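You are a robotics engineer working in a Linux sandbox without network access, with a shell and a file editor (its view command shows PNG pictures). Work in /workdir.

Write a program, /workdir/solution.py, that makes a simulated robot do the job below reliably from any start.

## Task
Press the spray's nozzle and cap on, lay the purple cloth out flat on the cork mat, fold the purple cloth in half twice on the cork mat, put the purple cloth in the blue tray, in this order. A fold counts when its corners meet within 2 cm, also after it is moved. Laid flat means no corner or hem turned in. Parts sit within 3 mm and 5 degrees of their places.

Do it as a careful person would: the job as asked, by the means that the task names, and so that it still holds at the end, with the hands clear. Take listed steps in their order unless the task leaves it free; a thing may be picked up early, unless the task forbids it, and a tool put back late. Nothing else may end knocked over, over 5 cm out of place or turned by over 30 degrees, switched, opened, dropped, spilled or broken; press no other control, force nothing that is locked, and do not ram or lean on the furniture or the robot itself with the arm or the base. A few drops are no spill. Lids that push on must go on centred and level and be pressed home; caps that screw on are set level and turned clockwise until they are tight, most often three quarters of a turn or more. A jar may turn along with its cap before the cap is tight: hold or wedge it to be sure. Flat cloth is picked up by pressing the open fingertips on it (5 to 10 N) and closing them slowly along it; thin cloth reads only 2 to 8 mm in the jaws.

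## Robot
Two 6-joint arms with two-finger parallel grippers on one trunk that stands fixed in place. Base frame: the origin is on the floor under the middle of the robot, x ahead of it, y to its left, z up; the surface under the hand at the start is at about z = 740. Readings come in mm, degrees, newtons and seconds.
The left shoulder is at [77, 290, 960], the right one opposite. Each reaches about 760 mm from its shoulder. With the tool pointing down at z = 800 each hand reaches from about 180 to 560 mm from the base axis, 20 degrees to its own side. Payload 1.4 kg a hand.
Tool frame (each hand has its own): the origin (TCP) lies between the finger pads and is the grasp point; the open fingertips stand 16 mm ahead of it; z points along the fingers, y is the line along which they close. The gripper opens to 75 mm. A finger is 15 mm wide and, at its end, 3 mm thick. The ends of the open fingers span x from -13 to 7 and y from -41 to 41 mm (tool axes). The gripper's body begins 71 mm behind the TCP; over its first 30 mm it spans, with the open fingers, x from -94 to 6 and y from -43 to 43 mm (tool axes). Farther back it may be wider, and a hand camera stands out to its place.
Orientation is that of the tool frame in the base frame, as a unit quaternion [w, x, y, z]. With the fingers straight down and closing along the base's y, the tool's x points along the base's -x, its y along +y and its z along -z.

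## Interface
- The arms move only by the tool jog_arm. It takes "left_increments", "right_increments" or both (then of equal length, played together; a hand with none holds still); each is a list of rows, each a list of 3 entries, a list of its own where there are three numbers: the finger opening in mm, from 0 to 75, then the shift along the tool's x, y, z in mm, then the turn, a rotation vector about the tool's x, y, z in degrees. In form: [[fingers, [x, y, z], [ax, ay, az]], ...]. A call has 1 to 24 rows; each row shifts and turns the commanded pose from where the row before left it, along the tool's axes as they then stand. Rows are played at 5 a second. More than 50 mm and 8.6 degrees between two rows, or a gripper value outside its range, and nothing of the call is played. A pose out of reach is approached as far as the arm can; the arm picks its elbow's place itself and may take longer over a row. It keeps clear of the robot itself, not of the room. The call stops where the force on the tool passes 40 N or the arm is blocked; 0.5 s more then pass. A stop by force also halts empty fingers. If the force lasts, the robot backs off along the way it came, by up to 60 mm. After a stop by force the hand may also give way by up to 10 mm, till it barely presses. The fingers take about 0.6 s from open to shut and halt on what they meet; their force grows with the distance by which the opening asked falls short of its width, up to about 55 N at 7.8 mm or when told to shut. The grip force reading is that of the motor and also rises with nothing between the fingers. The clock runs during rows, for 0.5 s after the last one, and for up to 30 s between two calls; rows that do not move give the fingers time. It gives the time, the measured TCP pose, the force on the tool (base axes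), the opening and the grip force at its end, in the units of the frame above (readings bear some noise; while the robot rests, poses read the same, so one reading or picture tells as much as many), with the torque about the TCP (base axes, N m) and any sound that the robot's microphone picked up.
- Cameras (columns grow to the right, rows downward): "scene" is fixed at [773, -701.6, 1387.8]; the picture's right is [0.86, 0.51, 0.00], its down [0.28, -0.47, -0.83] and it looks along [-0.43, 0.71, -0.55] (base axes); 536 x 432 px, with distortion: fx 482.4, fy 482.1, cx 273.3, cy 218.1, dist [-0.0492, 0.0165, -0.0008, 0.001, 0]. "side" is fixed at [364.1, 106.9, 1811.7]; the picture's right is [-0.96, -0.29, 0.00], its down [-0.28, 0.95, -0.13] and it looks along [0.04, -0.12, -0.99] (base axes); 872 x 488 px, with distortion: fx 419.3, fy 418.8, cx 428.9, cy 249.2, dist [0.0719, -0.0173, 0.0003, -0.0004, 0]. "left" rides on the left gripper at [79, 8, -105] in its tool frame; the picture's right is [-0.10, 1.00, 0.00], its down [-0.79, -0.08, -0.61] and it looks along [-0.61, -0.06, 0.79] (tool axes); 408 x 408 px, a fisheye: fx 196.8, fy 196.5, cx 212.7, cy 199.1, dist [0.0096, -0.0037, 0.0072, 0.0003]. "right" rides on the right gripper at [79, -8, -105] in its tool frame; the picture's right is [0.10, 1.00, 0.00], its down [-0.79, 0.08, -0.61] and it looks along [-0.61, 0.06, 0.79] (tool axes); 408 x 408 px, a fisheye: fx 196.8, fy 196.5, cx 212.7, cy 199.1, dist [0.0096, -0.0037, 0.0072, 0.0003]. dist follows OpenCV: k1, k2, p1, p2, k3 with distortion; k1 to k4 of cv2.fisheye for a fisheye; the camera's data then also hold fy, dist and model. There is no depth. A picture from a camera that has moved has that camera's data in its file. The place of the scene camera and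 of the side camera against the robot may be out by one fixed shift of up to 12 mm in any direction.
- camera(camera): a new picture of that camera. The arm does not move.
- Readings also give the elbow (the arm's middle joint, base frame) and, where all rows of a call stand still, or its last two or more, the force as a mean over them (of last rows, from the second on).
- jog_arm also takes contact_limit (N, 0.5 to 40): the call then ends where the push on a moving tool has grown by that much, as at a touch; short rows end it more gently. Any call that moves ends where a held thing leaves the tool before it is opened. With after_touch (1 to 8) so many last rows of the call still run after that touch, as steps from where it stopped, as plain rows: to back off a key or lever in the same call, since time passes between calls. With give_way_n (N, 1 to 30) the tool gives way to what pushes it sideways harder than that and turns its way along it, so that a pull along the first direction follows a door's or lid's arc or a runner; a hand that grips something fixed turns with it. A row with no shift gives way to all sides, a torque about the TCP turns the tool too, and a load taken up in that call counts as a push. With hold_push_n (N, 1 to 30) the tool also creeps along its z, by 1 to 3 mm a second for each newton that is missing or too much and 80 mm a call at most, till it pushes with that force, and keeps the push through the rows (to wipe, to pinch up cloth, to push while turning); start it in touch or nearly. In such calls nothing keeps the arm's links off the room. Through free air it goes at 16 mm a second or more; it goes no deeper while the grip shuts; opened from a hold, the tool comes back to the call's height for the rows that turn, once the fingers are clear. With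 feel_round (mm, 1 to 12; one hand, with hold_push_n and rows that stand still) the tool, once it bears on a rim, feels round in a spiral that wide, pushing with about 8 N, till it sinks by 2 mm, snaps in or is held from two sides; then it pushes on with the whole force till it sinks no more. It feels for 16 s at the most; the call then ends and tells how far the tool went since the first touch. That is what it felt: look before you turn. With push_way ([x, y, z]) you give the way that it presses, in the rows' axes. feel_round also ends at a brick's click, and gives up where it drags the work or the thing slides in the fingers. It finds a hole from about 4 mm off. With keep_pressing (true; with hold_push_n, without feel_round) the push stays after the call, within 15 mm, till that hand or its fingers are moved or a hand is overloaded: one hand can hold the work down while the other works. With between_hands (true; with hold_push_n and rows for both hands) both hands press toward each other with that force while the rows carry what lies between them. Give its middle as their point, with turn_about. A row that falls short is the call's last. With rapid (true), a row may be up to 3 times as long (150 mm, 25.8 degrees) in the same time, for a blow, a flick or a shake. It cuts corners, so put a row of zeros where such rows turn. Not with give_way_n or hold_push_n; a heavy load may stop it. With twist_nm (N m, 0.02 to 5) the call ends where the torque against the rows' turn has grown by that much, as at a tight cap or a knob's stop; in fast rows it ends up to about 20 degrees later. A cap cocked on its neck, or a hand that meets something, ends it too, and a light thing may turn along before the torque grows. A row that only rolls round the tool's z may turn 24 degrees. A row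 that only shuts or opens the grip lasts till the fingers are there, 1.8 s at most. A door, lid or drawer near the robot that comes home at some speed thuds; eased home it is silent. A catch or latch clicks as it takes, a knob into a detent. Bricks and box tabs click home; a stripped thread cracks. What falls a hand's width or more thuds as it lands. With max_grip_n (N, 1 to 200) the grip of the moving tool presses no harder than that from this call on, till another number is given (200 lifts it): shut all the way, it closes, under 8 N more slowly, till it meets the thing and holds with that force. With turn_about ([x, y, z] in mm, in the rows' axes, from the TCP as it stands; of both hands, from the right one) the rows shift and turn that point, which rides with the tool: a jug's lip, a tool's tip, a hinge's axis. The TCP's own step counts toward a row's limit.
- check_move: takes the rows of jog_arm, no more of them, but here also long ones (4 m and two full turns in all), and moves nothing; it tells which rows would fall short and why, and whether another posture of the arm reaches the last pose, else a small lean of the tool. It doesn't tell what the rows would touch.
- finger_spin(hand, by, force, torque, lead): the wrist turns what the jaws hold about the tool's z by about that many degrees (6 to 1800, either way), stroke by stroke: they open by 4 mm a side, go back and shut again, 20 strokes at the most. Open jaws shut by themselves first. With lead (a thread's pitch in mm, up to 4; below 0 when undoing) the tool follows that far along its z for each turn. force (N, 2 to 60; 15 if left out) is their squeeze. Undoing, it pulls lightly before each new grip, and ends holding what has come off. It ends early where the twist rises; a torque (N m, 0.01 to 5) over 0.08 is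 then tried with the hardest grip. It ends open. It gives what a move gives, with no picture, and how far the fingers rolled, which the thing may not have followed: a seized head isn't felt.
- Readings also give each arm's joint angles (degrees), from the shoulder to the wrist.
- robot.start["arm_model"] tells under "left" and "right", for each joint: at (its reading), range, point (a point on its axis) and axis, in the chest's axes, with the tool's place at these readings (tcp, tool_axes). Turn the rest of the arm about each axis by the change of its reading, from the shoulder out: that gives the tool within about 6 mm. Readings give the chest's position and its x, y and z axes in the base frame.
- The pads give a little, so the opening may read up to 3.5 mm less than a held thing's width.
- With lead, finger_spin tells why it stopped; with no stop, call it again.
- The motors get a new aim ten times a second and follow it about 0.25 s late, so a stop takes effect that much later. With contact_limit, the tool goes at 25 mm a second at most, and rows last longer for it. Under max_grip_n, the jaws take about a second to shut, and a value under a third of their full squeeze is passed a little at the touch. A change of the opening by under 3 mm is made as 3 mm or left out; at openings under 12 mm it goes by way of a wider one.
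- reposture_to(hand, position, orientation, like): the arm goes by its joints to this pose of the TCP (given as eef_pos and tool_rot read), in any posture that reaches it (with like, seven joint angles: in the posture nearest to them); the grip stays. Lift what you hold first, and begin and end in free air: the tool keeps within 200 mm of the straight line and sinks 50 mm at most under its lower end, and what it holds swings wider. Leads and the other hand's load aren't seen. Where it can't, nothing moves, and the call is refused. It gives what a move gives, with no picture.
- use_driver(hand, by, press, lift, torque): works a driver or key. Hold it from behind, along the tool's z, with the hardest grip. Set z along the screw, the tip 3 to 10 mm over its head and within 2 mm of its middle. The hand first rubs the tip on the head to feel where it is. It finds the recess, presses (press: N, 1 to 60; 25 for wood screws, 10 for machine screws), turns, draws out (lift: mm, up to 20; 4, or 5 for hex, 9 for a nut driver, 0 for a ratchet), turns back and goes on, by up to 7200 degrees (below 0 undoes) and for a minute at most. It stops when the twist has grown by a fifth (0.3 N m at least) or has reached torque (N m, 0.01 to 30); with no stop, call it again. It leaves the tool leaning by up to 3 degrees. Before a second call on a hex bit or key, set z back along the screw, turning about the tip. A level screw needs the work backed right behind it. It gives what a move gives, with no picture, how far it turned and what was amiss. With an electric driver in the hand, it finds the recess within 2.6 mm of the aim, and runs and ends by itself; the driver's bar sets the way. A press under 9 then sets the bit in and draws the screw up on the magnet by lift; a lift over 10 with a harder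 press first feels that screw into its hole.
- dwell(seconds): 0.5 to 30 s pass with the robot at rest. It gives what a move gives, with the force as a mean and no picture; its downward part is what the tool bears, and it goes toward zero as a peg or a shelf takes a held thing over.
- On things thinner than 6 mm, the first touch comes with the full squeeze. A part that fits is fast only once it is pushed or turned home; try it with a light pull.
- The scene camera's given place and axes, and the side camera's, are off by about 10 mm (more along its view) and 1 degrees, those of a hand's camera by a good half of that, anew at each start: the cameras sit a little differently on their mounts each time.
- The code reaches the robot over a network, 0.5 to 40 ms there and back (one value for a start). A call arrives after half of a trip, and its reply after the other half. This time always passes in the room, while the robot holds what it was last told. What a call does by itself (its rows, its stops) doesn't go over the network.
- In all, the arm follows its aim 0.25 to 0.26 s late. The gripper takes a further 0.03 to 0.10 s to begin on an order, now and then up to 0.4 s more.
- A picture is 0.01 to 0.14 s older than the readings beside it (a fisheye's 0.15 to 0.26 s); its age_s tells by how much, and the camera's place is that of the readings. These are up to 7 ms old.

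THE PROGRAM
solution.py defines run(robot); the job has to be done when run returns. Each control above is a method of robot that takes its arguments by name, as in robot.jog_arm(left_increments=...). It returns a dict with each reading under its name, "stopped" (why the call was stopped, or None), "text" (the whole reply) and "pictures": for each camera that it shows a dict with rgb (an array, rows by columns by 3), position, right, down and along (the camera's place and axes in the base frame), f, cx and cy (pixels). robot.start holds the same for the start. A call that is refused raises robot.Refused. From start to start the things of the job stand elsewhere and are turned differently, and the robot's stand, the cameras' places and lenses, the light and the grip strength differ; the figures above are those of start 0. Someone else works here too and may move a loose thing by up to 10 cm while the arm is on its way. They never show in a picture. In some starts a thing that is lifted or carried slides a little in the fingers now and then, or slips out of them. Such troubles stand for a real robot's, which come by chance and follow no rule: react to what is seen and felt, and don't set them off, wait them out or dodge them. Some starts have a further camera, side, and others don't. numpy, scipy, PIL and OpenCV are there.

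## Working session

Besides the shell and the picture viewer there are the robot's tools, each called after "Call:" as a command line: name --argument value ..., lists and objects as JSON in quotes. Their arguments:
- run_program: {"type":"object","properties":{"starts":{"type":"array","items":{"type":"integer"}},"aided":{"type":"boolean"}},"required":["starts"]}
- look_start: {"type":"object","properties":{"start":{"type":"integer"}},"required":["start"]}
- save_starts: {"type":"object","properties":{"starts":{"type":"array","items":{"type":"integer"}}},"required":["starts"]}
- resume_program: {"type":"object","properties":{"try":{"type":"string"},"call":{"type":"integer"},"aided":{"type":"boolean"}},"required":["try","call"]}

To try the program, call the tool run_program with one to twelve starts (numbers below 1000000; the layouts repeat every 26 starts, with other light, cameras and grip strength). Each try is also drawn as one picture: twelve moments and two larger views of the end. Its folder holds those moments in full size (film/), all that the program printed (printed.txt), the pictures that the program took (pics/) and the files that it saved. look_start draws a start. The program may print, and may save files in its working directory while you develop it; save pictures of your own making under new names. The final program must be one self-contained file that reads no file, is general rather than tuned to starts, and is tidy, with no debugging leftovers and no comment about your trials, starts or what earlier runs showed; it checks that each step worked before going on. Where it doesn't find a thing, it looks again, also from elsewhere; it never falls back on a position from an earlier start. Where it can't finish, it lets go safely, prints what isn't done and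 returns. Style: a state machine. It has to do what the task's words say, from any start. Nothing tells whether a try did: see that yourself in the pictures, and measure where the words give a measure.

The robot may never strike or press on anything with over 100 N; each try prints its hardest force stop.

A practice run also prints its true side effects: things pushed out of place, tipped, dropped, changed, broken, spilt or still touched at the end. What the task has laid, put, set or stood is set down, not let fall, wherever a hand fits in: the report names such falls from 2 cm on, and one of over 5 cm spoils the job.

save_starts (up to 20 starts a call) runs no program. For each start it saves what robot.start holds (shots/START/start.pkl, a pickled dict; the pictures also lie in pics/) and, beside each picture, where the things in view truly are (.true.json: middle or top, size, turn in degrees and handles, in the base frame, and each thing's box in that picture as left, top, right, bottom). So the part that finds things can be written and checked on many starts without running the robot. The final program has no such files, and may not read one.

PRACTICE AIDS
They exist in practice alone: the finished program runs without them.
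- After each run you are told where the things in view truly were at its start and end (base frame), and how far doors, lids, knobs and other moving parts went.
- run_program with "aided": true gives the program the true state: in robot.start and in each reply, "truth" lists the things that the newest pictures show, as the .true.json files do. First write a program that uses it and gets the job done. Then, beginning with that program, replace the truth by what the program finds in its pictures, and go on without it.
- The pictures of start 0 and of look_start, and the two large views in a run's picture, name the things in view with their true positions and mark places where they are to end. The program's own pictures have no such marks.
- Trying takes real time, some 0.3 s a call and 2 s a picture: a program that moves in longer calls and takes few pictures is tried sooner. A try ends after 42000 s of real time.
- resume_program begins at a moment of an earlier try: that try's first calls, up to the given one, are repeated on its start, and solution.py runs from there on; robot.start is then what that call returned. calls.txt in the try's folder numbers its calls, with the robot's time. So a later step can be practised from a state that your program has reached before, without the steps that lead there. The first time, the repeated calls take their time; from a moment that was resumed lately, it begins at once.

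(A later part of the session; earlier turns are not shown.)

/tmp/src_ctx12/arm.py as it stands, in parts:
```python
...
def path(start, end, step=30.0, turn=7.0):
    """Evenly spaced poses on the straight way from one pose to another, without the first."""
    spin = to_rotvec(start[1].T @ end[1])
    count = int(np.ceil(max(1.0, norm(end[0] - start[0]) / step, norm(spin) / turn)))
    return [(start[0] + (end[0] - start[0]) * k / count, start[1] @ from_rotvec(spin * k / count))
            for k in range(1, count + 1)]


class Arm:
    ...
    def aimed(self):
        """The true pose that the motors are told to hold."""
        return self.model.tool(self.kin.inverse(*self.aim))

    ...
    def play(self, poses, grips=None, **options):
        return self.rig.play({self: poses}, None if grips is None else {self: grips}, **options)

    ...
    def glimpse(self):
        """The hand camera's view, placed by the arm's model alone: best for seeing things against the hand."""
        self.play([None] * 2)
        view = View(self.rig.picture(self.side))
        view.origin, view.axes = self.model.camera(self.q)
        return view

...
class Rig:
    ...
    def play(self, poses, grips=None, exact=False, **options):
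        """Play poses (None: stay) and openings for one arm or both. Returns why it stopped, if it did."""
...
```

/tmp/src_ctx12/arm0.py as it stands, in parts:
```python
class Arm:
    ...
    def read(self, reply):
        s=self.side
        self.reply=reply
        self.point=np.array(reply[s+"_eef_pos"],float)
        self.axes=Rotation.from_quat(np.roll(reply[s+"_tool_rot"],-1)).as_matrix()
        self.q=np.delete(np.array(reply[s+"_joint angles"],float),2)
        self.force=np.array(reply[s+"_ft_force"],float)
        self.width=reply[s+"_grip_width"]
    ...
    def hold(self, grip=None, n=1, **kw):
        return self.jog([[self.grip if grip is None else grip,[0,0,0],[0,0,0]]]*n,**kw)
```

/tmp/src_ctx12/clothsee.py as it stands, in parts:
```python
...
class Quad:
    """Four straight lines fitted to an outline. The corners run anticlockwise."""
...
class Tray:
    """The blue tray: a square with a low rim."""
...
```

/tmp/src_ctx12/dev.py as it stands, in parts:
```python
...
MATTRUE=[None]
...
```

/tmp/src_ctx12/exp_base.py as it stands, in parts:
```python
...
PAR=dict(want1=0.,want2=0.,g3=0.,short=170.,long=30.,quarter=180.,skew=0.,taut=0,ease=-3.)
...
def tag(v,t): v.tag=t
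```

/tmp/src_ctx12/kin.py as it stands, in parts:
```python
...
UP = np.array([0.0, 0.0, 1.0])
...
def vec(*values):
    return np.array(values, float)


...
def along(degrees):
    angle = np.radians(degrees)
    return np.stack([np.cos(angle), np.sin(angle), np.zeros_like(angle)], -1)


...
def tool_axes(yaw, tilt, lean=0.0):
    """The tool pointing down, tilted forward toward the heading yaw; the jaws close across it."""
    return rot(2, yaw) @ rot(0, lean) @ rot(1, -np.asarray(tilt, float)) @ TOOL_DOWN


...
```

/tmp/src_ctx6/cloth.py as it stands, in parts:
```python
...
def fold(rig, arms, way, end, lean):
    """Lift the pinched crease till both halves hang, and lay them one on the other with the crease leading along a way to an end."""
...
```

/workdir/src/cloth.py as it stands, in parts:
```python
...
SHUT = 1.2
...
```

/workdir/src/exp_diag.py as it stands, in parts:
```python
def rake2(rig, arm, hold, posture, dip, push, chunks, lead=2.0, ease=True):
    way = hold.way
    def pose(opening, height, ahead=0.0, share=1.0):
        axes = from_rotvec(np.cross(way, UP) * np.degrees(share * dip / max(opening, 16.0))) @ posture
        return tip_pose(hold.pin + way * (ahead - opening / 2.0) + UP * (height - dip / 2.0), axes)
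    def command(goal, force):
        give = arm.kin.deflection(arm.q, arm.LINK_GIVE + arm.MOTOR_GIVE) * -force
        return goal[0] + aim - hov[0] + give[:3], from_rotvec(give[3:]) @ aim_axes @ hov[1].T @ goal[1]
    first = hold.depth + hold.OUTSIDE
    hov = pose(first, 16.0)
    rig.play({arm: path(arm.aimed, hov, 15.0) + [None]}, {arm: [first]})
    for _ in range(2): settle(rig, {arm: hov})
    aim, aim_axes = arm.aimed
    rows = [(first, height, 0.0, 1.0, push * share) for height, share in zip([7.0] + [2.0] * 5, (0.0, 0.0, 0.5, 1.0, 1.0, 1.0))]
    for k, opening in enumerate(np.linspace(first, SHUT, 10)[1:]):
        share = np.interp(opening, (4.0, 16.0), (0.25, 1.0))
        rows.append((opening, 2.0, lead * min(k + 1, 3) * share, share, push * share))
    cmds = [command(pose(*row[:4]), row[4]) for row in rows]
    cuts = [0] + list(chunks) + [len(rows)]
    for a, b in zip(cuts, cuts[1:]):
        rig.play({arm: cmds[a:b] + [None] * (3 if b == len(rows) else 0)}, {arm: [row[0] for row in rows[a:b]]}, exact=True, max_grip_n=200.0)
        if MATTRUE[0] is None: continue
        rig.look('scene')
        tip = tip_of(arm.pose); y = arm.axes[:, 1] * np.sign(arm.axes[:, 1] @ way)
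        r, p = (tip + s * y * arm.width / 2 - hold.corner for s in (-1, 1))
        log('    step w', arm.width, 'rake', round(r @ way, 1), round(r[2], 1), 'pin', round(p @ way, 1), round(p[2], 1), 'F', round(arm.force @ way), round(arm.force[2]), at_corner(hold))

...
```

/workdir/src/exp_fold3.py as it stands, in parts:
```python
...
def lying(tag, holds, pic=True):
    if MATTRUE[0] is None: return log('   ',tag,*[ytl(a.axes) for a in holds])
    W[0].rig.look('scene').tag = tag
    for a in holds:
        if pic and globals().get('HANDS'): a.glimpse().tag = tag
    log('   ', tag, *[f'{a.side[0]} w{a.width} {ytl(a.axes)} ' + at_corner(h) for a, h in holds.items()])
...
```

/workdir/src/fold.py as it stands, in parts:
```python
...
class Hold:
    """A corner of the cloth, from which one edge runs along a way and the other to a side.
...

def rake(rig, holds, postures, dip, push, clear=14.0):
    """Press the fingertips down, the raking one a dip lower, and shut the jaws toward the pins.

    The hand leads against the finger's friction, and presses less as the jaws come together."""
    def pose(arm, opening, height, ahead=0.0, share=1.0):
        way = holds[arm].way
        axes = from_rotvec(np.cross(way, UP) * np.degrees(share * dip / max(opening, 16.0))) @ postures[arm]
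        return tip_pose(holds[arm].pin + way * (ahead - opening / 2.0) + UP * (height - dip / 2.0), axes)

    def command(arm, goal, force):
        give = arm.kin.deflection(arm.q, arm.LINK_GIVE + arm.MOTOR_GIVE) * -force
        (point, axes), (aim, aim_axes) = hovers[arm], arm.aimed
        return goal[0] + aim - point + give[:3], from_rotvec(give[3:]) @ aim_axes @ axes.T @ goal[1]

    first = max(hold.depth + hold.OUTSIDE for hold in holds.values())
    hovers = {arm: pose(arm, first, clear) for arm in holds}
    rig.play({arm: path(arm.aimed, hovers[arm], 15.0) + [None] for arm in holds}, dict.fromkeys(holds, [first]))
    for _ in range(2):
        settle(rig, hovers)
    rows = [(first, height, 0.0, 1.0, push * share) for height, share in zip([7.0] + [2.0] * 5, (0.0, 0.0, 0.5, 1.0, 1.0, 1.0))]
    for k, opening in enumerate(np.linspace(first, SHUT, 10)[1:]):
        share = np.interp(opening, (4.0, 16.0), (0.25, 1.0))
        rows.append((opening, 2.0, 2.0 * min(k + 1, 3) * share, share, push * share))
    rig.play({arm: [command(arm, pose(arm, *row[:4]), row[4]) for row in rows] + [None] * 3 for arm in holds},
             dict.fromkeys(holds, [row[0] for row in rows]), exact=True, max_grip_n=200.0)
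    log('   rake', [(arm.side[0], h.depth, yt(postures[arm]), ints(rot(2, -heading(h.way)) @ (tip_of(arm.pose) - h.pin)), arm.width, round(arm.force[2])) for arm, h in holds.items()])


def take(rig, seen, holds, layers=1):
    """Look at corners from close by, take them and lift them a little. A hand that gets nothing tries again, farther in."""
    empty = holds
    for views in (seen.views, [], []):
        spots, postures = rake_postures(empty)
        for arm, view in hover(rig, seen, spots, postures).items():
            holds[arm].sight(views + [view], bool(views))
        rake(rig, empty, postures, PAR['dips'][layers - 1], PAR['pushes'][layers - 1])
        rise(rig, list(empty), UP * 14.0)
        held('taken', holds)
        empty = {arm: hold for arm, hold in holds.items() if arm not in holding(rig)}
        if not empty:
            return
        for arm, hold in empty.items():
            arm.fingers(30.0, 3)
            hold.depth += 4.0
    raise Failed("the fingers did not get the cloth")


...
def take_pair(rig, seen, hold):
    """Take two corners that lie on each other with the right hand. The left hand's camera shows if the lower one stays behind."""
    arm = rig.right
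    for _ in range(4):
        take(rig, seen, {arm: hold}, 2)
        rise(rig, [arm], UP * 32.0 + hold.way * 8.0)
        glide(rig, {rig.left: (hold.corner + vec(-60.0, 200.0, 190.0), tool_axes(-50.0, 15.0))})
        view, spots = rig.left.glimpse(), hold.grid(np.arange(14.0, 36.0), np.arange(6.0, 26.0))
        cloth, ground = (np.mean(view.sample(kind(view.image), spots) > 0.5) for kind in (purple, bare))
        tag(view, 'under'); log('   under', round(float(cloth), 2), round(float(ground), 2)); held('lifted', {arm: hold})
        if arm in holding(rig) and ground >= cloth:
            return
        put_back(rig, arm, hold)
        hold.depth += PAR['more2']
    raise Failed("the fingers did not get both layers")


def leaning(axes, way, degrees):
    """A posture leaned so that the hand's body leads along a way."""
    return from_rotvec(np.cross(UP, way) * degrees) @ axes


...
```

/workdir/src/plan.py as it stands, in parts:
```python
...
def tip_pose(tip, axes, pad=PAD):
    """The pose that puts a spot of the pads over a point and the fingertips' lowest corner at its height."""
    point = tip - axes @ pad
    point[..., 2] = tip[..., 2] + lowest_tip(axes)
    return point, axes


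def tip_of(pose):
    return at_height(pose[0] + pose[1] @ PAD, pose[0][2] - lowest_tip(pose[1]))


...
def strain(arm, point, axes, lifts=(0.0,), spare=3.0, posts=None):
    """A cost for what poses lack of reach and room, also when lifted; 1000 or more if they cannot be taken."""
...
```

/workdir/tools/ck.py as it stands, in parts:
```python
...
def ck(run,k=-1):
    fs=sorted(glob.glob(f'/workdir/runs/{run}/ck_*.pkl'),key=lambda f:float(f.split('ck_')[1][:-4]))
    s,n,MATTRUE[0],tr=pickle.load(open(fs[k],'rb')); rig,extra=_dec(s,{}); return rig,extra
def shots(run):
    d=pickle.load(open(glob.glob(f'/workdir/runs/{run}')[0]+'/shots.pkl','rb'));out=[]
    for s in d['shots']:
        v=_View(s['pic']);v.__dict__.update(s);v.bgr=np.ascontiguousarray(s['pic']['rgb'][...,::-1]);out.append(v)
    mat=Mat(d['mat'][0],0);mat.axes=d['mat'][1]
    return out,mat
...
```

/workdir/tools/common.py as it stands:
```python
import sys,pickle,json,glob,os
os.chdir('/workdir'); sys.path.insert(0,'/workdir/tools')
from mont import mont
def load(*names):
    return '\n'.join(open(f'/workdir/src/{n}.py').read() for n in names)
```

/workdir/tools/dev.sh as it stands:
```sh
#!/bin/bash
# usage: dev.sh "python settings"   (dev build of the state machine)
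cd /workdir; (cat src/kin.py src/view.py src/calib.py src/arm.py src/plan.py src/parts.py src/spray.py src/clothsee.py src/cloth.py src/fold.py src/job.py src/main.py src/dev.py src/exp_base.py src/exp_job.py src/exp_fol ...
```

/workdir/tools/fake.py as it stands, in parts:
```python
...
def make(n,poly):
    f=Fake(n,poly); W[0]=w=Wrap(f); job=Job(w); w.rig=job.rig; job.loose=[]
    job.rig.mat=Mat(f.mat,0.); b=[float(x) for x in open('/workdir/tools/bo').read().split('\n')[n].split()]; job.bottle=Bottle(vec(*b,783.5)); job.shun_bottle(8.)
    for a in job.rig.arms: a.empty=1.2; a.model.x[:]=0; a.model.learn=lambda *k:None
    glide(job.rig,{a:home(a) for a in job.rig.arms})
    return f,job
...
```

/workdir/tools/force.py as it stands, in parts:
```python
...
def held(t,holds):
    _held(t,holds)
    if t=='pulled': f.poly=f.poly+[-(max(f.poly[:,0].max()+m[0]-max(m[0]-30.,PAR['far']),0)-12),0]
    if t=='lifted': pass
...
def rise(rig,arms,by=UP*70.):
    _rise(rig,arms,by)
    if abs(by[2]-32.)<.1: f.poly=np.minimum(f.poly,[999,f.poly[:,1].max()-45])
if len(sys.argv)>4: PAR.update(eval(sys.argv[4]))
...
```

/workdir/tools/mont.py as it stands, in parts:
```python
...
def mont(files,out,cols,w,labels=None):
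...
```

```bash
cd /workdir && cat tools/bo | head -30; sed -n 1,200p tools/fake.py | cut -c1-200 | head -70
```

```text
486.0 -245.0
488.0 -296.0
296.0 -282.0
352.0 -407.0
515.0 -283.0
431.0 -272.0
599.0 -309.0
505.0 -296.0
421.0 -311.0
411.0 -402.0
462.0 -277.0
593.0 -276.0
421.0 -286.0
483.0 -340.0
409.0 -350.0
508.0 -316.0
425.0 -261.0
410.0 -359.0
549.0 -191.0
672.0 -320.0
487.0 -238.0
459.0 -352.0
429.0 -356.0
651.0 -265.0
491.0 -282.0
569.0 -258.0
486.0 -245.0
488.0 -296.0
296.0 -281.0
352.0 -407.0
# kinematic stand-in robot with a flat painted cloth, for catching code errors and unreachable plans
exec(open('/workdir/tools/ck.py').read())
class Fake:
    class Refused(Exception): pass
    def __init__(s,n,poly):
        s.start=pickle.load(open(f'/workdir/shots/{n}/start.pkl','rb')); s.start.pop('truth',None)
        import json
        s.mat=np.array([t for t in json.load(open(f'/workdir/shots/{n}/pics/000_scene.true.json'))['things'] if 'cork' in t['name']][0]['top'])
        s.poly=poly; s.t=0; s.kin={};s.pose={};s.mount={};s.w={}; s.bad=0
        for a in('left','right'):
            s.kin[a]=Kinematics(s.start['arm_model'][a],s.start['chest position'])
            s.pose[a]=s.kin[a].forward(np.delete(np.array(s.start[a+'_joint angles']),2)); v=_View(s.start['pictures'][a])
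            p,A=s.pose[a]; s.mount[a]=A.T@(v.origin-p),A.T@v.axes; s.w[a]=75.
    def jog_arm(s,**k):
        for a in s.kin:
            for g,d,r in k.get(a+'_increments',[]):
                assert norm(np.array(d))<=50 and norm(np.array(r))<=8.6
                p,A=s.pose[a]; s.pose[a]=p+A@d,A@from_rotvec(r); s.w[a]=max(g,2.5) if s.pose[a][0][2]<800 or s.w[a]==2.5 else g
                m=s.kin[a].margin(s.kin[a].inverse(*s.pose[a]))
                if m<-2 and s.bad<s.t: s.bad=s.t+20; print('   FAKE out of reach',a,s.pose[a][0],round(m,1))
            if 'hold_push_n' in k and a+'_increments' in k: s.pose[a]=tip_pose(at_height(tip_of(s.pose[a]),745),s.pose[a][1])
        s.t+=.5+.2*max(len(k.get(a+'_increments',[])) for a in s.kin)
        r=dict(t=s.t,stopped=None,text='')
        for a in s.kin:
            r.update({a+'_joint angles':np.insert(s.kin[a].inverse(*s.pose[a]),2,0),a+'_eef_pos':s.pose[a][0],a+'_grip_width':s.w[a],a+'_ft_force':[0,0,0]})
        return r
    def camera(s,camera):
        pic=dict(s.start['pictures'][camera])
        if camera in s.kin:
            p,A=s.pose[camera]; R=A@s.mount[camera][1]; pic.update(position=p+A@s.mount[camera][0],right=R[:,0],down=R[:,1],along=R[:,2])
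        v=_View(pic); h,w=v.image.shape[:2]; P=v.on_plane(np.stack(np.meshgrid(np.arange(0,w,.5)-.25,np.arange(0,h,.5)-.25),-1),743)[...,:2]-s.mat[:2]
        im=np.full(P.shape[:2]+(3,),190,np.uint8); im[(np.abs(P)<MAT_HALF).all(-1)]=(170,122,78)
        for poly,col in ((np.array([[85,220],[305,220],[305,440],[85,440]]),(60,110,180)),(np.array(s.poly),(150,110,195))):
            M=np.zeros((1600,1600),np.uint8); cv2.fillPoly(M,[np.int32(poly[:,::-1]+800)],1); I=np.clip(np.round(P+800),0,1599).astype(int); im[M[I[...,0],I[...,1]]>0]=col
        pic['rgb']=cv2.resize(im,(w,h),interpolation=cv2.INTER_AREA); return dict(pictures={camera:pic})
def make(n,poly):
    f=Fake(n,poly); W[0]=w=Wrap(f); job=Job(w); w.rig=job.rig; job.loose=[]
    job.rig.mat=Mat(f.mat,0.); b=[float(x) for x in open('/workdir/tools/bo').read().split('\n')[n].split()]; job.bottle=Bottle(vec(*b,783.5)); job.shun_bottle(8.)
    for a in job.rig.arms: a.empty=1.2; a.model.x[:]=0; a.model.learn=lambda *k:None
    glide(job.rig,{a:home(a) for a in job.rig.arms})
    return f,job
def step(state):
    t=time.process_time()
    try: nxt=state()
    except Failed as e: print('FAILED',state.__name__,e); return None
    print('>>',state.__name__,'->',nxt and nxt.__name__,'cpu',round(time.process_time()-t,1)); return nxt
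os.chdir('/tmp')
```

```bash
cd /workdir && cat src/spray.py
```

```text
# ---------------------------------------------------------------- handling the spray's parts

HOLD = vec(2.0, 0.0, 9.0)
FINE_YAWS, FINE_TILTS = (grid.ravel() for grid in np.meshgrid(np.arange(-180.0, 180.0, 5.0), np.arange(-50.0, 58.0, 2.5)))
FINE = tool_axes(FINE_YAWS, FINE_TILTS)


def outward(arm, point):
    return heading(point - arm.kin.base)


def clash(posts, points, clear):
    """Whether points come near a post."""
    hit = np.zeros(points.shape[:-1], bool)
    for place, radius, top in posts.values():
        hit |= (norm((points - place)[..., :2]) < radius + clear) & (points[..., 2] < top + 3.0)
    return hit


def peek(arm, point, yaw, distance=170.0):
    """A close view of a point, as near as may be along a heading, past the bottle."""
    origin = arm.model.camera_mount()[0]
    options = []
    for more in (0.0, 50.0, 110.0, 180.0):
        points = point - POSTURES @ (origin + (distance + more) * vec(-0.36, 0.0, 0.93))
        cost = np.abs(wrap(YAWS - yaw)) + np.abs(TILTS - 25.0) + 0.25 * more + strain(arm, points, POSTURES, (0.0, -25.0))
        sight = point + (points + POSTURES @ origin - point) * np.linspace(0.1, 0.9, 9)[:, None, None]
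        for place, radius, top in arm.rig.posts.values():
            if norm((place - point)[:2]) > radius:
                cost += 150.0 * ((norm((sight - place)[..., :2]) < radius + 16.0) & (sight[..., 2] < top + 10.0)).any(0)
        cost += 1000.0 * ((points[:, 2] - lowest_tip(POSTURES) < 820.0) | clash(arm.rig.posts, points - UP * 50.0, 35.0))
        options.append((cost.min(), points[cost.argmin()], POSTURES[cost.argmin()]))
    cost, *pose = min(options, key=lambda option: option[0])
    if cost > 1000.0:
        raise Failed("the hand cannot get a close view")
    glide(arm.rig, {arm: pose})
    return arm.look()


def close_in(arm, part, goal, axes, opening=None):
    """Come straight down to a pose that goes with a part, placing the part against the hand on the way."""
    glide(arm.rig, {arm: (goal() + UP * 70.0, axes)}, None if opening is None else {arm: [opening]})
    for height in (70.0, 30.0, 0.0):
        if height < 70.0:
            arm.move(goal() + UP * height, axes, step=15.0)
        view = arm.look()
        view.origin, view.axes = arm.model.camera(arm.q)
        steep = unit(view.origin - part.centre)[2] > 0.55 or height == 70.0
        part.fit([view], (2.5, 1.0, 0.3, 0.1), np.eye(3)[:2] if steep else [axes[:, 1], UP])
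        log('      close', part.name, part.centre, round(part.agreement(view), 2), steep)
        if part.agreement(view) < part.least:
            raise Failed(f"the {part.name} is not where it was seen")
    return view


def across_sight(arm, part, view):
    """Two directions across a view's line of sight to a part."""
    return [arm.axes[:, 1], np.cross(arm.axes[:, 1], unit(part.centre - view.origin))]


def grasp_poses(arm, part, axes):
    """Poses that straddle a part, and what each costs. At the end of the arm's reach they take its near end."""
    tip = at_height(part.centre, part.centre[2] - part.height + (part.hold if part.upright else 3.0))
    others = {name: post for name, post in arm.rig.posts.items() if name != part.name}
    middle = tip_pose(tip, axes, HOLD)[0]
    points = np.array([middle, middle + 2.0 * UP - along(outward(arm, tip)) * (3.0 if part.upright else 0.3 * part.length)])
    cost = strain(arm, points, np.array([axes, axes]), (0.0, 30.0), -2.0, others) + [[0.0], [120.0]]
    cost += 3.0 * np.maximum(np.degrees(np.arcsin(axes[:, 2, 0])) - 30.0, 0.0)
    for side in (-1.0, 1.0):
        for spot in (vec(3.0, side * (part.radius + 10.0), 14.0), vec(-3.0, side * (part.radius + 14.0), -5.0)):
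            cost += 300.0 * clash(others, points + axes @ spot, 8.0)
    return points[cost.argmin(0), np.arange(len(axes))], cost.min(0)


def grasp(arm, part, axes):
    """Close the fingers on a part and lift it. The arm then knows the part's place in the tool's frame."""
    def goal():
        return grasp_poses(arm, part, axes[None])[0][0]

    endwise = abs(part.axis @ axes[:, 1])
    opening = 2.0 * part.radius + 16.0 + (part.length - part.radius) * endwise
    close_in(arm, part, lambda: goal() + UP * (part.height + 14.0), axes, opening)
    del arm.rig.posts[part.name]
    height = arm.sink(goal(), axes, 4.0, 3.0)[1]
    view = arm.glimpse()
    part.fit([view], (0.4, 0.1), across_sight(arm, part, view))
    log('   grasp', part.centre, round(part.agreement(view), 2), arm.point - goal())
    if height > goal()[2] + 7.0 or part.agreement(view) < 0.25:
        raise Failed(f"the fingers did not come down round the {part.name}")
    arm.fingers(0.0, 4, max_grip_n=part.grip)
    view = arm.glimpse()
    if abs(arm.width + 1.5 - (part.length if endwise > 0.7 else 2.0 * part.radius)) > 4.0:
        raise Failed(f"the fingers missed the {part.name}")
    part.centre = part.centre + ((arm.point - part.centre) @ arm.axes[:, 1]) * arm.axes[:, 1]
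    part.fit([view], (0.3, 0.1), across_sight(arm, part, view)[1:])
    arm.held = type(part)(arm.axes.T @ (part.centre - arm.point), arm.axes.T @ part.axis)
    arm.held.clear = part.agreement(view)
    log('   closed', arm.width, round(part.agreement(view), 2), arm.held.centre)
    arm.shift(UP * 60.0, step=15.0)


def follow_slide(arm, view):
    """Note how far the held part has slid down in the fingers. Returns whether it still sits straight in them."""
    held = arm.held
    if arm.width < 2.0 * held.radius - 5.0:
        arm.held = None
        raise Failed(f"the {held.name} slipped out of the fingers")
    part = type(held)(arm.point + arm.axes @ held.centre, arm.axes @ held.axis).fit([view], (1.5, 0.5, 0.1), [UP])
    log('      slid', arm.axes.T @ (part.centre - arm.point) - held.centre, round(part.agreement(view), 2))
    held.centre = arm.axes.T @ (part.centre - arm.point)
    return part.agreement(view) > 0.6 * held.clear


def free_spot(rig, part):
    """A handy spot for a part on the mat's right half, clear of the other parts."""
    others = {name: post for name, post in rig.posts.items() if name != part.name}
    spots = rig.mat.centre + np.array([(x, y, 0.0) for x in np.arange(-140.0, 141.0, 20.0) for y in np.arange(-150.0, 1.0, 25.0)])
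    return spots[(norm(spots[:, :2] - [390.0, -160.0]) + 500.0 * clash(others, spots, 110.0)
                  + 500.0 * clash(others, spots, 50.0)).argmin()]


def set_down(arm, spot, axes):
    """Put the held part on a spot of the bench and draw the hand up."""
    height = type(arm.held)(spot, axes @ arm.held.axis).height
    over_bottle(arm, spot)
    glide(arm.rig, {arm: (spot + UP * (height + 45.0) - axes @ arm.held.centre, axes)})
    follow_slide(arm, arm.glimpse())
    goal = spot + UP * height - axes @ arm.held.centre
    arm.move(goal + UP * 14.0, axes, step=12.0)
    arm.sink(goal - UP * 8.0, axes, 3.0, 2.0)
    let_go(arm)


def put_aside(arm):
    """Stand the held part on a free spot, the same way up as it is held. Returns the spot."""
    spot, turns = free_spot(arm.rig, arm.held), np.arange(-180.0, 180.0, 10.0)
    axes = rot(2, turns) @ arm.axes
    points = spot + UP * arm.held.length / 2 - axes @ arm.held.centre
    set_down(arm, spot, axes[(strain(arm, points, axes, (0.0, 50.0)) + 0.1 * np.abs(turns)).argmin()])
    return spot


def let_go(arm):
    arm.play([arm.pose] * 3, np.linspace(arm.width, min(arm.width + 20.0, OPEN), 4)[1:])
    arm.held = None
    arm.shift(UP * 50.0, step=12.0)


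def turn_over(arm, part):
    """Take a part to a free spot and stand it on its open end, or else lay it so that it can be stood up next."""
    spot = free_spot(arm.rig, part)
    points, costs = grasp_poses(arm, part, FINE)
    askew = np.degrees(np.arcsin(np.abs(FINE[:, :, 1] @ part.axis).clip(0.0, 1.0)))
    costs = costs + np.minimum(askew, 110.0 - askew) * 4.0
    point = spot + UP * (part.length / 2 + 2.0)
    places = strain(arm, np.tile(point, (len(FINE), 1)), FINE, (0.0, 50.0))
    picks, puts = np.argsort(costs)[:300], np.flatnonzero(places < 1000.0)
    after = np.einsum("pij,gj->gpi", FINE[puts], part.axis @ FINE[picks])
    standing = np.degrees(np.arccos(np.clip(-after[..., 2], -1.0, 1.0))) * 15.0 + 2000.0 * (askew[picks, None] > 8.0)
    lying = 400.0 + np.abs(after[..., 2]) * 2000.0 + np.abs(wrap(heading(after) - outward(arm, spot)))
    total = costs[picks, None] + places[puts] + np.minimum(standing, lying)
    pick, put = np.unravel_index(total.argmin(), total.shape)
    log('   turn', part.name, yt(FINE[picks[pick]]), yt(FINE[puts[put]]), total.min(), costs[picks[pick]], after[pick, put])
    if costs[picks[pick]] > 1000.0:
        raise Failed(f"the {part.name} is out of reach")
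    grasp(arm, part, FINE[picks[pick]])
    set_down(arm, spot, FINE[puts[put]])
    return type(part)(spot + UP * 15.0, after[pick, put])


def over_bottle(arm, goal):
    """Lift the hand over the bottle's height if the bottle is near its way."""
    way = arm.point + np.linspace(0.0, 1.0, 20)[:, None] * at_height(goal - arm.point, 0.0)
    if clash(arm.rig.posts, way - UP * 50.0, 70.0).any():
        arm.move(at_height(arm.aimed[0], 925.0), step=20.0)


def pressing_costs(arm, bottle, height, axes):
    """Costs of postures for pushing down on the bottle with the fingertips at a height over its foot.

    The push should pass near the wrist's soft joints, the elbow be well bent and the camera see the label."""
    points = tip_pose(bottle.foot + UP * height, axes, HOLD)[0]
    cost = strain(arm, points, axes, (0.0, 45.0), posts={"bottle": (bottle.centre, 22.0, bottle.foot[2] + 90.0)})
    _, _, wrist, hand = arm.kin.chain(arm.kin.inverse(points, axes))[:4]
    out = along(outward(arm, hand))
    cost += 0.5 * np.hypot(((points - wrist) * out).sum(-1), ((points - hand) * np.cross(UP, out)).sum(-1))
    cost += 2.0 * np.maximum(50.0 - arm.model.joints(points + UP * 25.0, axes)[:, 2], 0.0)
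    cost += 2.0 * np.maximum(np.abs(wrap(heading(axes[:, :, 0]) - heading(bottle.front))) - 115.0, 0.0)
    return cost + 1000.0 * (axes[:, 2, 0] > 0.0)


def push_on(arm, bottle):
    """Centre the held part over the bottle and push it home, trying spots round about. Returns whether it went on."""
    def over(height):
        return bottle.foot + UP * (height + held.length / 2) - axes @ held.centre

    held = arm.held
    upright = np.abs(FINE @ held.axis + UP).max(1)
    axes = FINE[(pressing_costs(arm, bottle, held.seat + held.hold, FINE) + 3000.0 * upright).argmin()]
    axes = from_rotvec(np.degrees(np.cross(UP, axes @ held.axis))) @ axes
    log('   push', yt(axes), heading(bottle.front))
    over_bottle(arm, bottle.centre)
    view = close_in(arm, bottle, lambda: over(held.entry + 18.0), axes)
    ahead, clear, way = unit(np.cross(axes[:, 1], UP)), bottle.agreement(view), 0.0
    for nudge in (0.0, 2.0, 3.5, -1.8, -3.5, 1.0):
        if not follow_slide(arm, view):
            return False
        goal = over(held.seat - 6.0) + ahead * nudge * way
        misalign(arm, held, bottle)
        _, touch, snapped = arm.sink(goal, axes, 3.5, 2.5)
        log('   touched', touch - over(held.entry)[2])
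        # A touch that comes early means that the bottle is nearer to the camera than it seemed.
        way = way or np.sign(over(held.entry + 1.5)[2] - touch)
        if not snapped:
            push, height, snapped = arm.sink(goal, axes, 18.0, 2.0, onward=True)
        if not snapped and push > 14.0 and height < max(touch - 1.5, over(held.guided)[2]):
            push, height, snapped = arm.sink(goal, axes, 29.0, 2.0, onward=True)
        log('   pushed', nudge * way, arm.force[2], arm.point[2] - touch, arm.point[2] - over(held.seat)[2], snapped)
        st('pushed', held.name, 'bottle')
        if snapped:
            return True
        arm.play([arm.pose])
        arm.shift(UP * 16.0, step=6.0)
        if Bottle(bottle.centre + UP * 6.0).fit([arm.glimpse()], (2.5, 0.8), [UP]).centre[2] > bottle.centre[2] + 7.0:
            log('   hangs')
            arm.sink(goal, axes, 30.0, 2.0)
            return True
        arm.move(over(held.entry + 24.0), axes, step=8.0)
        arm.sink(over(held.entry + 16.0), axes, 4.0, 3.0)
        view = arm.glimpse()
        if bottle.fit([view], (1.0, 0.3, 0.1)).agreement(view) < 0.5 * clear:
            raise Failed("the bottle has moved")
    return False


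def press_home(arm, bottle, kind):
    """Press on a part that sits too high on the bottle with the shut fingertips."""
    def over(height):
        return tip_pose(bottle.foot + UP * (height + kind.length), axes, vec(4.0, 0.0, 15.0))[0]

    axes = FINE[pressing_costs(arm, bottle, kind.seat + kind.length, FINE).argmin()]
    close_in(arm, bottle, lambda: over(kind.entry + 16.0), axes, 0.0)
    arm.sink(over(kind.seat - 6.0), axes, 32.0, 2.0)
    arm.play([arm.pose])
    arm.shift(UP * 50.0, step=12.0)
```

```bash
cd /workdir && cat > /tmp/land.py <<'E'
exec(open('/workdir/tools/fake.py').read())
print=builtins.print
def log(*a): pass
T_=np.arange(0.,46.,2.5)
for n in range(26):
    f,job=make(n,[[0,0]]*4); rig=job.rig; m=rig.mat.centre; arm=rig.right; rig.tray=Tray(m+[195,330,0],0.)
    b=job.bottle.centre; out=[]
    for dy in (0.,22.,42.):
        row=''
        for xf in np.arange(400.,561.,20.):
            if xf-150<m[0]-180: row+='  . '; continue
            pick=vec(xf-14,m[1]+dy+148-15,743.)
            ok=strain(arm,*tip_pose(pick,tool_axes(0*T_,T_)),(0.,60.))<1000
            if not ok.any(): row+='  x '; continue
            first=T_[ok.argmax()]+2.5
            end=vec(xf-14,m[1]+dy-148+15,757.); best=-9
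            for lean in np.arange(0.,45.,5.):
                A=np.array([leaning(tool_axes(y,first+t),vec(0,-1.,0),lean) for t in (-15,-5,5) for y in (0.,)])
                c=np.maximum(strain(arm,*tip_pose(end,A)),strain(arm,*tip_pose(end+vec(0,-30,0),np.array([leaning(a,vec(0,-1.,0),-14.) for a in A]))))
                if c.min()<1000: best=lean
            row+=' %3d'%best
        out.append(row)
    print('%2d m(%d,%d) b(%d,%d)'%(n,m[0],m[1],b[0],b[1]-m[1]),'|'.join(out))
E
tools/py /tmp/land.py 2>&1 | sed 's/  */ /g'
```

```text
 0 m(438,-20) b(486,-225) . 40 25 10 5 5 5 0 x | . 40 40 30 25 20 15 x x | . 40 40 40 40 30 x x x 
 1 m(538,-70) b(488,-226) . . . . . . 0 -9 0| . . . . . . 10 5 0| . . . . . . 20 15 10
 2 m(388,-20) b(296,-262) 40 40 40 40 40 40 40 40 x | 40 40 40 40 40 40 40 x x | 40 40 40 40 40 40 x x x 
 3 m(488,-20) b(352,-387) . . . 40 40 40 40 40 x | . . . 40 40 40 40 x x | . . . 40 40 40 x x x 
 4 m(538,-70) b(515,-213) . . . . . . -9 -9 -9| . . . . . . 10 10 5| . . . . . . 25 20 15
 5 m(488,-20) b(431,-252) . . . 10 5 5 20 30 x | . . . 20 15 15 15 x x | . . . 30 30 25 x x x 
 6 m(438,-70) b(599,-239) . 40 40 40 40 40 40 40 40| . 40 40 40 40 40 40 40 40| . 40 40 40 40 40 40 40 40
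 7 m(438,-20) b(505,-276) . 40 40 40 35 30 30 25 x | . 40 40 40 40 40 40 x x | . 40 40 40 40 40 x x x 
 8 m(438,-70) b(421,-241) . 0 10 20 30 30 30 30 30| . 10 10 15 25 40 40 40 40| . 20 20 20 20 25 35 35 35
 9 m(538,-70) b(411,-332) . . . . . . 40 40 40| . . . . . . 40 40 40| . . . . . . 40 40 40
10 m(538,-20) b(462,-257) . . . . . . 10 5 x | . . . . . . 20 x x | . . . . . . x x x 
11 m(488,-20) b(593,-256) . . . 40 40 40 40 40 x | . . . 40 40 40 40 x x | . . . 40 40 40 x x x 
12 m(488,-20) b(421,-266) . . . 15 15 20 30 30 x | . . . 25 25 20 25 x x | . . . 35 30 30 x x x 
13 m(488,-70) b(483,-270) . . . 15 15 15 15 10 20| . . . 30 30 25 25 25 20| . . . 40 40 40 35 35 35
14 m(538,-70) b(409,-280) . . . . . . 40 40 40| . . . . . . 40 40 40| . . . . . . 40 40 40
15 m(438,-70) b(508,-246) . 30 25 20 15 10 10 10 5| . 40 40 30 30 25 25 15 15| . 40 40 40 40 35 35 30 25
16 m(488,-20) b(425,-241) . . . 5 0 5 25 30 x | . . . 15 10 10 15 x x | . . . 25 25 20 x x x 
17 m(538,-70) b(410,-289) . . . . . . 40 40 40| . . . . . . 40 40 40| . . . . . . 40 40 40
18 m(438,30) b(549,-221) . 40 40 40 40 x x x x | . 40 40 x x x x x x | . x x x x x x x x 
19 m(488,-70) b(672,-250) . . . 40 40 40 40 40 40| . . . 40 40 40 40 40 40| . . . 40 40 40 40 40 40
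20 m(438,30) b(487,-268) . 40 40 40 40 x x x x | . 40 40 x x x x x x | . x x x x x x x x 
21 m(538,-70) b(459,-282) . . . . . . 25 30 35| . . . . . . 30 35 35| . . . . . . 40 35 40
22 m(538,-70) b(429,-286) . . . . . . 40 40 40| . . . . . . 40 40 40| . . . . . . 40 40 40
23 m(488,-20) b(651,-245) . . . 40 40 40 40 40 x | . . . 40 40 40 40 x x | . . . 40 40 40 x x x 
24 m(488,-20) b(491,-262) . . . 30 25 25 15 15 x | . . . 40 40 35 35 x x | . . . 40 40 40 x x x 
25 m(488,-20) b(569,-238) . . . 40 40 40 40 40 x | . . . 40 40 40 40 x x | . . . 40 40 40 x x x 
```

```bash
cd /workdir && python3 - <<'E'
import re
s=open('src/fold.py').read()
s=s.replace("def rake(rig, holds, postures, dip, push, clear=14.0):","def rake(rig, holds, postures, dip, push, clear=14.0, lead=2.0):")
s=s.replace("rows.append((opening, 2.0, 2.0 * min(k + 1, 3) * share, share, push * share))","rows.append((opening, 2.0, lead * min(k + 1, 3) * share, share, push * share))")
s=s.replace("PAR['dips'][layers - 1], PAR['pushes'][layers - 1])\n        rise(rig, list(empty), UP * 14.0)",
 "PAR['dips'][layers - 1], PAR['pushes'][layers - 1], lead=PAR['leads'][layers - 1])\n        rig.play({arm: path(arm.pose, (arm.point + UP * 14.0 + hold.way * PAR['slack'][layers - 1], arm.axes)) for arm, hold in empty.items()})")
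s=s.replace("rise(rig, [arm], UP * 32.0 + hold.way * 8.0)","rise(rig, [arm], UP * 30.0 + hold.way * PAR['slack'][2])")
s=s.replace("tag(view, 'under'); log(","lying('far', {arm: Hold(Quad(seen), -hold.way, hold.side, 0.)}, False); tag(view, 'under'); log(")
open('src/fold.py','w').write(s)
E
cat >> src/exp_fold3.py <<'E'
def arcs(a,b,c): return [[(20,65,a,-5,5,-5),(45,90,a,-20,10,-10)],[(70,75,b,-35,15,-15),(90,58,b,-45,20,-15)],[(110,50,c,-45,25,-15)],[(130,46,c,-35,30,-15)],[(150,42,.98,-22,35,-15)],[(168,32,.99,-8,40,-15),(180,14,1.,0,40,-15)]]
PAR.update(dips=(1.3,1.6),pushes=(7.,20.),leads=(2.,3.),slack=(0.,8.,16.),arc2=arcs(.9,.92,.95))
E
cat > src/exp_watch.py <<'E'

def let_fall(rig, ways, opening=24.0, sweep=22.0, sink=0.0, swing=0.0):
    def pose(arm, width, onward):
        way = ways[arm]
        onward += abs(arm.aimed[1][:, 1] @ way) * width / 2.0
        axes = leaning(arm.aimed[1], way, -0.45 * swing * onward)
        drop = abs(axes[2, 1]) * width
        return tip_pose(tip_of(arm.aimed) + way * onward + UP * (max(drop - sink, 0.0) - drop / 2.0), axes)
    rows = [(width, 0.0) for width in np.linspace(SHUT, opening, 5)[1:]] + [(opening, sweep * k / 6.0) for k in range(7)]
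    P = {arm: [pose(arm, *row) for row in rows] for arm in ways}
    cuts = [0, 4, 7, 9, 11] if sweep else [0, 11]
    for a in ways:
        if sweep: a.glimpse().tag = 'rel'
    for i, j in zip(cuts, cuts[1:]):
        rig.play({arm: P[arm][i:j] for arm in ways}, dict.fromkeys(ways, [row[0] for row in rows[i:j]]))
        if sweep:
            for a in ways: a.glimpse().tag = 'rel'
            if MATTRUE[0] is not None: held('rel', {a: types.SimpleNamespace(way=-w, side=along(180.)) for a, w in ways.items()})
    rise(rig, list(ways), UP * 50.0)
    for a in ways:
        if sweep: a.glimpse().tag = 'rel'
E
EXTRA=src/exp_watch.py tools/dev.sh "FORCE='take_end';STOP=('stow_cloth','open_square');TMAX=600;NOREC=1;CHECK=('fold_second',)" && tools/py tools/force.py 3 take_end,fold_second stripy 2>&1 | tail -3
```

```text
FAILED take_end the fingers did not get both layers
   lean 40.0
FAILED fold_second the cloth was not carried all the way (it left the fingers)
```

```bash
cd /workdir && sed -i 's/abs(by\[2\]-32\.)<\.1/abs(by[2]-30.)<.1/' tools/force.py && tools/py tools/force.py 3 take_end,fold_second stripy 2>&1 | tail -3
```

```text
    down (-4, 7, 40)
    laid (-2, 8, 23)
>> fold_second -> check_second cpu 1.0
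```

Call:
resume_program --try "090_start3" --call 265 --aided true

```text
start 3: the program ran to its end; ended at 440 s after 63 calls; force stops 0; side effects: none; picture: runs/097_start3/film.png
truly, at the start (base frame, mm): screen spray bottle middle [352.0, -407.0, 797.0], turned -98.0 degrees; black spray nozzle middle [435.0, -234.0, 748.0], turned -66.0 degrees; teal spray cap middle [425.0, -281.0, 753.0], turned -25.0 degrees; purple cloth middle [435.0, 336.0, 760.0], its own corners [[512.0, 374.0, 743.0], [502.0, 288.0, 742.0], [373.0, 289.0, 741.0], [401.0, 379.0, 793.0]], 24% lying open; cork mat top [488.0, -20.0, 743.0], turned -90.0 degrees; blue tray top [683.0, 310.0, 744.0], turned -90.0 degrees; new display middle [441.0, -406.0, 755.0], turned -90.0 degrees; cracked display middle [508.0, -557.0, 775.0], turned -90.0 degrees; blue keypad cover middle [508.0, -583.0, 777.0], turned -90.0 degrees; small parts board middle [513.0, -406.0, 746.0], turned -90.0 degrees
truly, at the end (base frame, mm): screen spray bottle middle [352.0, -407.0, 797.0], turned -98.0 degrees; black spray nozzle middle [435.0, -234.0, 748.0], turned -66.0 degrees; teal spray cap middle [425.0, -281.0, 753.0], turned -25.0 degrees; purple cloth middle [397.0, -90.0, 751.0], its own corners [[460.0, -143.0, 759.0], [458.0, -155.0, 761.0], [467.0, -149.0, 750.0], [461.0, -156.0, 744.0]], 24% lying open; cork mat top [488.0, -20.0, 743.0], turned -90.0 degrees; blue tray top [683.0, 310.0, 744.0], turned -90.0 degrees; new display middle [441.0, -406.0, 755.0], turned -90.0 degrees; small parts board middle [513.0, -406.0, 746.0], turned -90.0 degrees; blue tray middle [683.0, 310.0, 755.0], turned -90.0 degrees
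```

```bash
cd /workdir; grep -vE "hover|STATE|END|QUAD|TRUE" runs/097_start3/dev.txt | cut -c7-150 | head -40; cat tools/seq.py | head -30
```

```text
   corner [0,-4] 2:[4,2,10] 3:[1,2,1]
   corner [0,-3] 0:[2,7,1] 1:[-1,6,13]
   rake [('r', 20.0, (-3, 38), '[-1,0,0]', 2.8, 6)]
    taken r w2.8 (-2, 38, -1) 0:[-2,1,-1] 1:[-4,-5,-2]
    far r w2.8 (-3, 39, -1) 2:[9,-7,6] 3:[1,-1,1]
   under 0.0 0.25
    lifted r w2.8 (-3, 39, -1) 0:[-3,0,-1] 1:[-3,-6,-2]
CHECKPOINT fold_second t 414.4 call 287
   lean 40.0
    arc w2.8 1 0:[-3,1,-2] 1:[-4,-5,-4] | 2:[9,-4,6] 3:[1,2,1]
    arc w2.5 2 0:[-3,-1,-3] 1:[-1,-7,-5] | 2:[10,-4,9] 3:[1,2,1]
    arc w2.5 0 0:[-5,1,-2] 1:[-2,-4,-4] | 2:[10,-4,9] 3:[1,2,1]
    arc w2.8 1 0:[-4,0,-3] 1:[-3,-6,-5] | 2:[10,-4,9] 3:[1,2,1]
    arc w2.8 2 0:[-4,1,-2] 1:[-4,-5,-4] | 2:[10,-4,9] 3:[1,2,1]
    arc w2.5 1 0:[-3,2,-1] 1:[-7,-3,-2] 2:[11,-10,-12] 3:[20,-5,-19] | 0:[24,10,19] 1:[27,4,18] 2:[10,-3,8] 3:[1,2,1]
    down r w2.8 (-18, 18, 41) 0:[23,18,14] 1:[26,13,13] 2:[9,-3,6] 3:[1,2,1]
    rel r w20.2 (-17, 18, 37) 0:[16,-6,3] 1:[2,-8,10] 2:[-3,-22,-10] 3:[-10,-16,-16]
    rel r w20.2 (-16, 19, 33) 0:[14,-14,2] 1:[3,-11,7] 2:[7,-22,-9] 3:[0,-16,-15]
    rel r w20.2 (-14, 20, 28) 0:[23,-16,0] 1:[11,-14,2] 2:[18,-23,-9] 3:[10,-17,-15]
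    rel r w20.2 (-12, 21, 23) 0:[34,-15,2] 1:[22,-13,4] 2:[29,-22,-7] 3:[21,-16,-13]
    laid r w20.2 (-12, 21, 23) 0:[13,4,16] 1:[1,5,18] 2:[8,-3,7] 3:[1,2,1]
   MISS2 fold2 max 19 first ['[2,12,-2]', '[-6,-7,-6]'] second ['[1,-13,-15]', '[9,6,-11]']
# usage: seq.py RUN cols width [tags regex] : tagged scene pictures (cropped about the cloth) and top views, in call order
exec(open('/workdir/tools/ck.py').read())
import re
S,mat=shots(sys.argv[1]); out=[]
for v in S:
    if v.tag and re.search(sys.argv[4] if len(sys.argv)>4 else '.',v.tag):
        if v.fisheye: out.append((v.n,cv2.resize(v.bgr[70:330,80:340],None,fx=2,fy=2,interpolation=cv2.INTER_CUBIC),v.tag)); continue
        m=purple(v.image)>.5; b=blobs(m,100)
        if not b: continue
        ys,xs=np.nonzero(b[0]); u,w=int(xs.mean()),int(ys.mean()); h=85
        im=cv2.copyMakeBorder(v.bgr,h,h,h,h,0)[w:w+2*h,u:u+2*h]; out.append((v.n,cv2.resize(im,None,fx=3,fy=3,interpolation=cv2.INTER_CUBIC),v.tag))
for f in glob.glob(glob.glob('runs/'+sys.argv[1])[0]+'/top_*.png'): out.append((int(f[-8:-4]),cv2.imread(f)[:,20:460],''))
out.sort(key=lambda o:o[0]); out=eval('out'+os.environ.get('SEL',''))
mont([o[1] for o in out],'view/a.png',int(sys.argv[2]),int(sys.argv[3]),[f'{o[0]} {o[2]}' for o in out])
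```

```bash
cd /workdir && tools/py tools/seq.py 097_start3 4 400 'rel|under' 2>&1 | tail -1; python3 - <<'E'
import sys; sys.path.insert(0,'/workdir/tools')
E
cat > /tmp/v.py <<'E'
exec(open('/workdir/tools/ck.py').read())
S,mat=shots(sys.argv[1]); import re
ims=[cv2.resize(v.bgr[110:310,110:310],None,fx=3,fy=3,interpolation=cv2.INTER_CUBIC) for v in S if v.tag and re.search(sys.argv[2],v.tag) and v.fisheye]
mont(ims,'view/a.png',int(sys.argv[3]),int(sys.argv[4]),[str(i) for i in range(len(ims))])
E
tools/py /tmp/v.py 097_start3 'rel' 3 480
```

```text
(no output)
```

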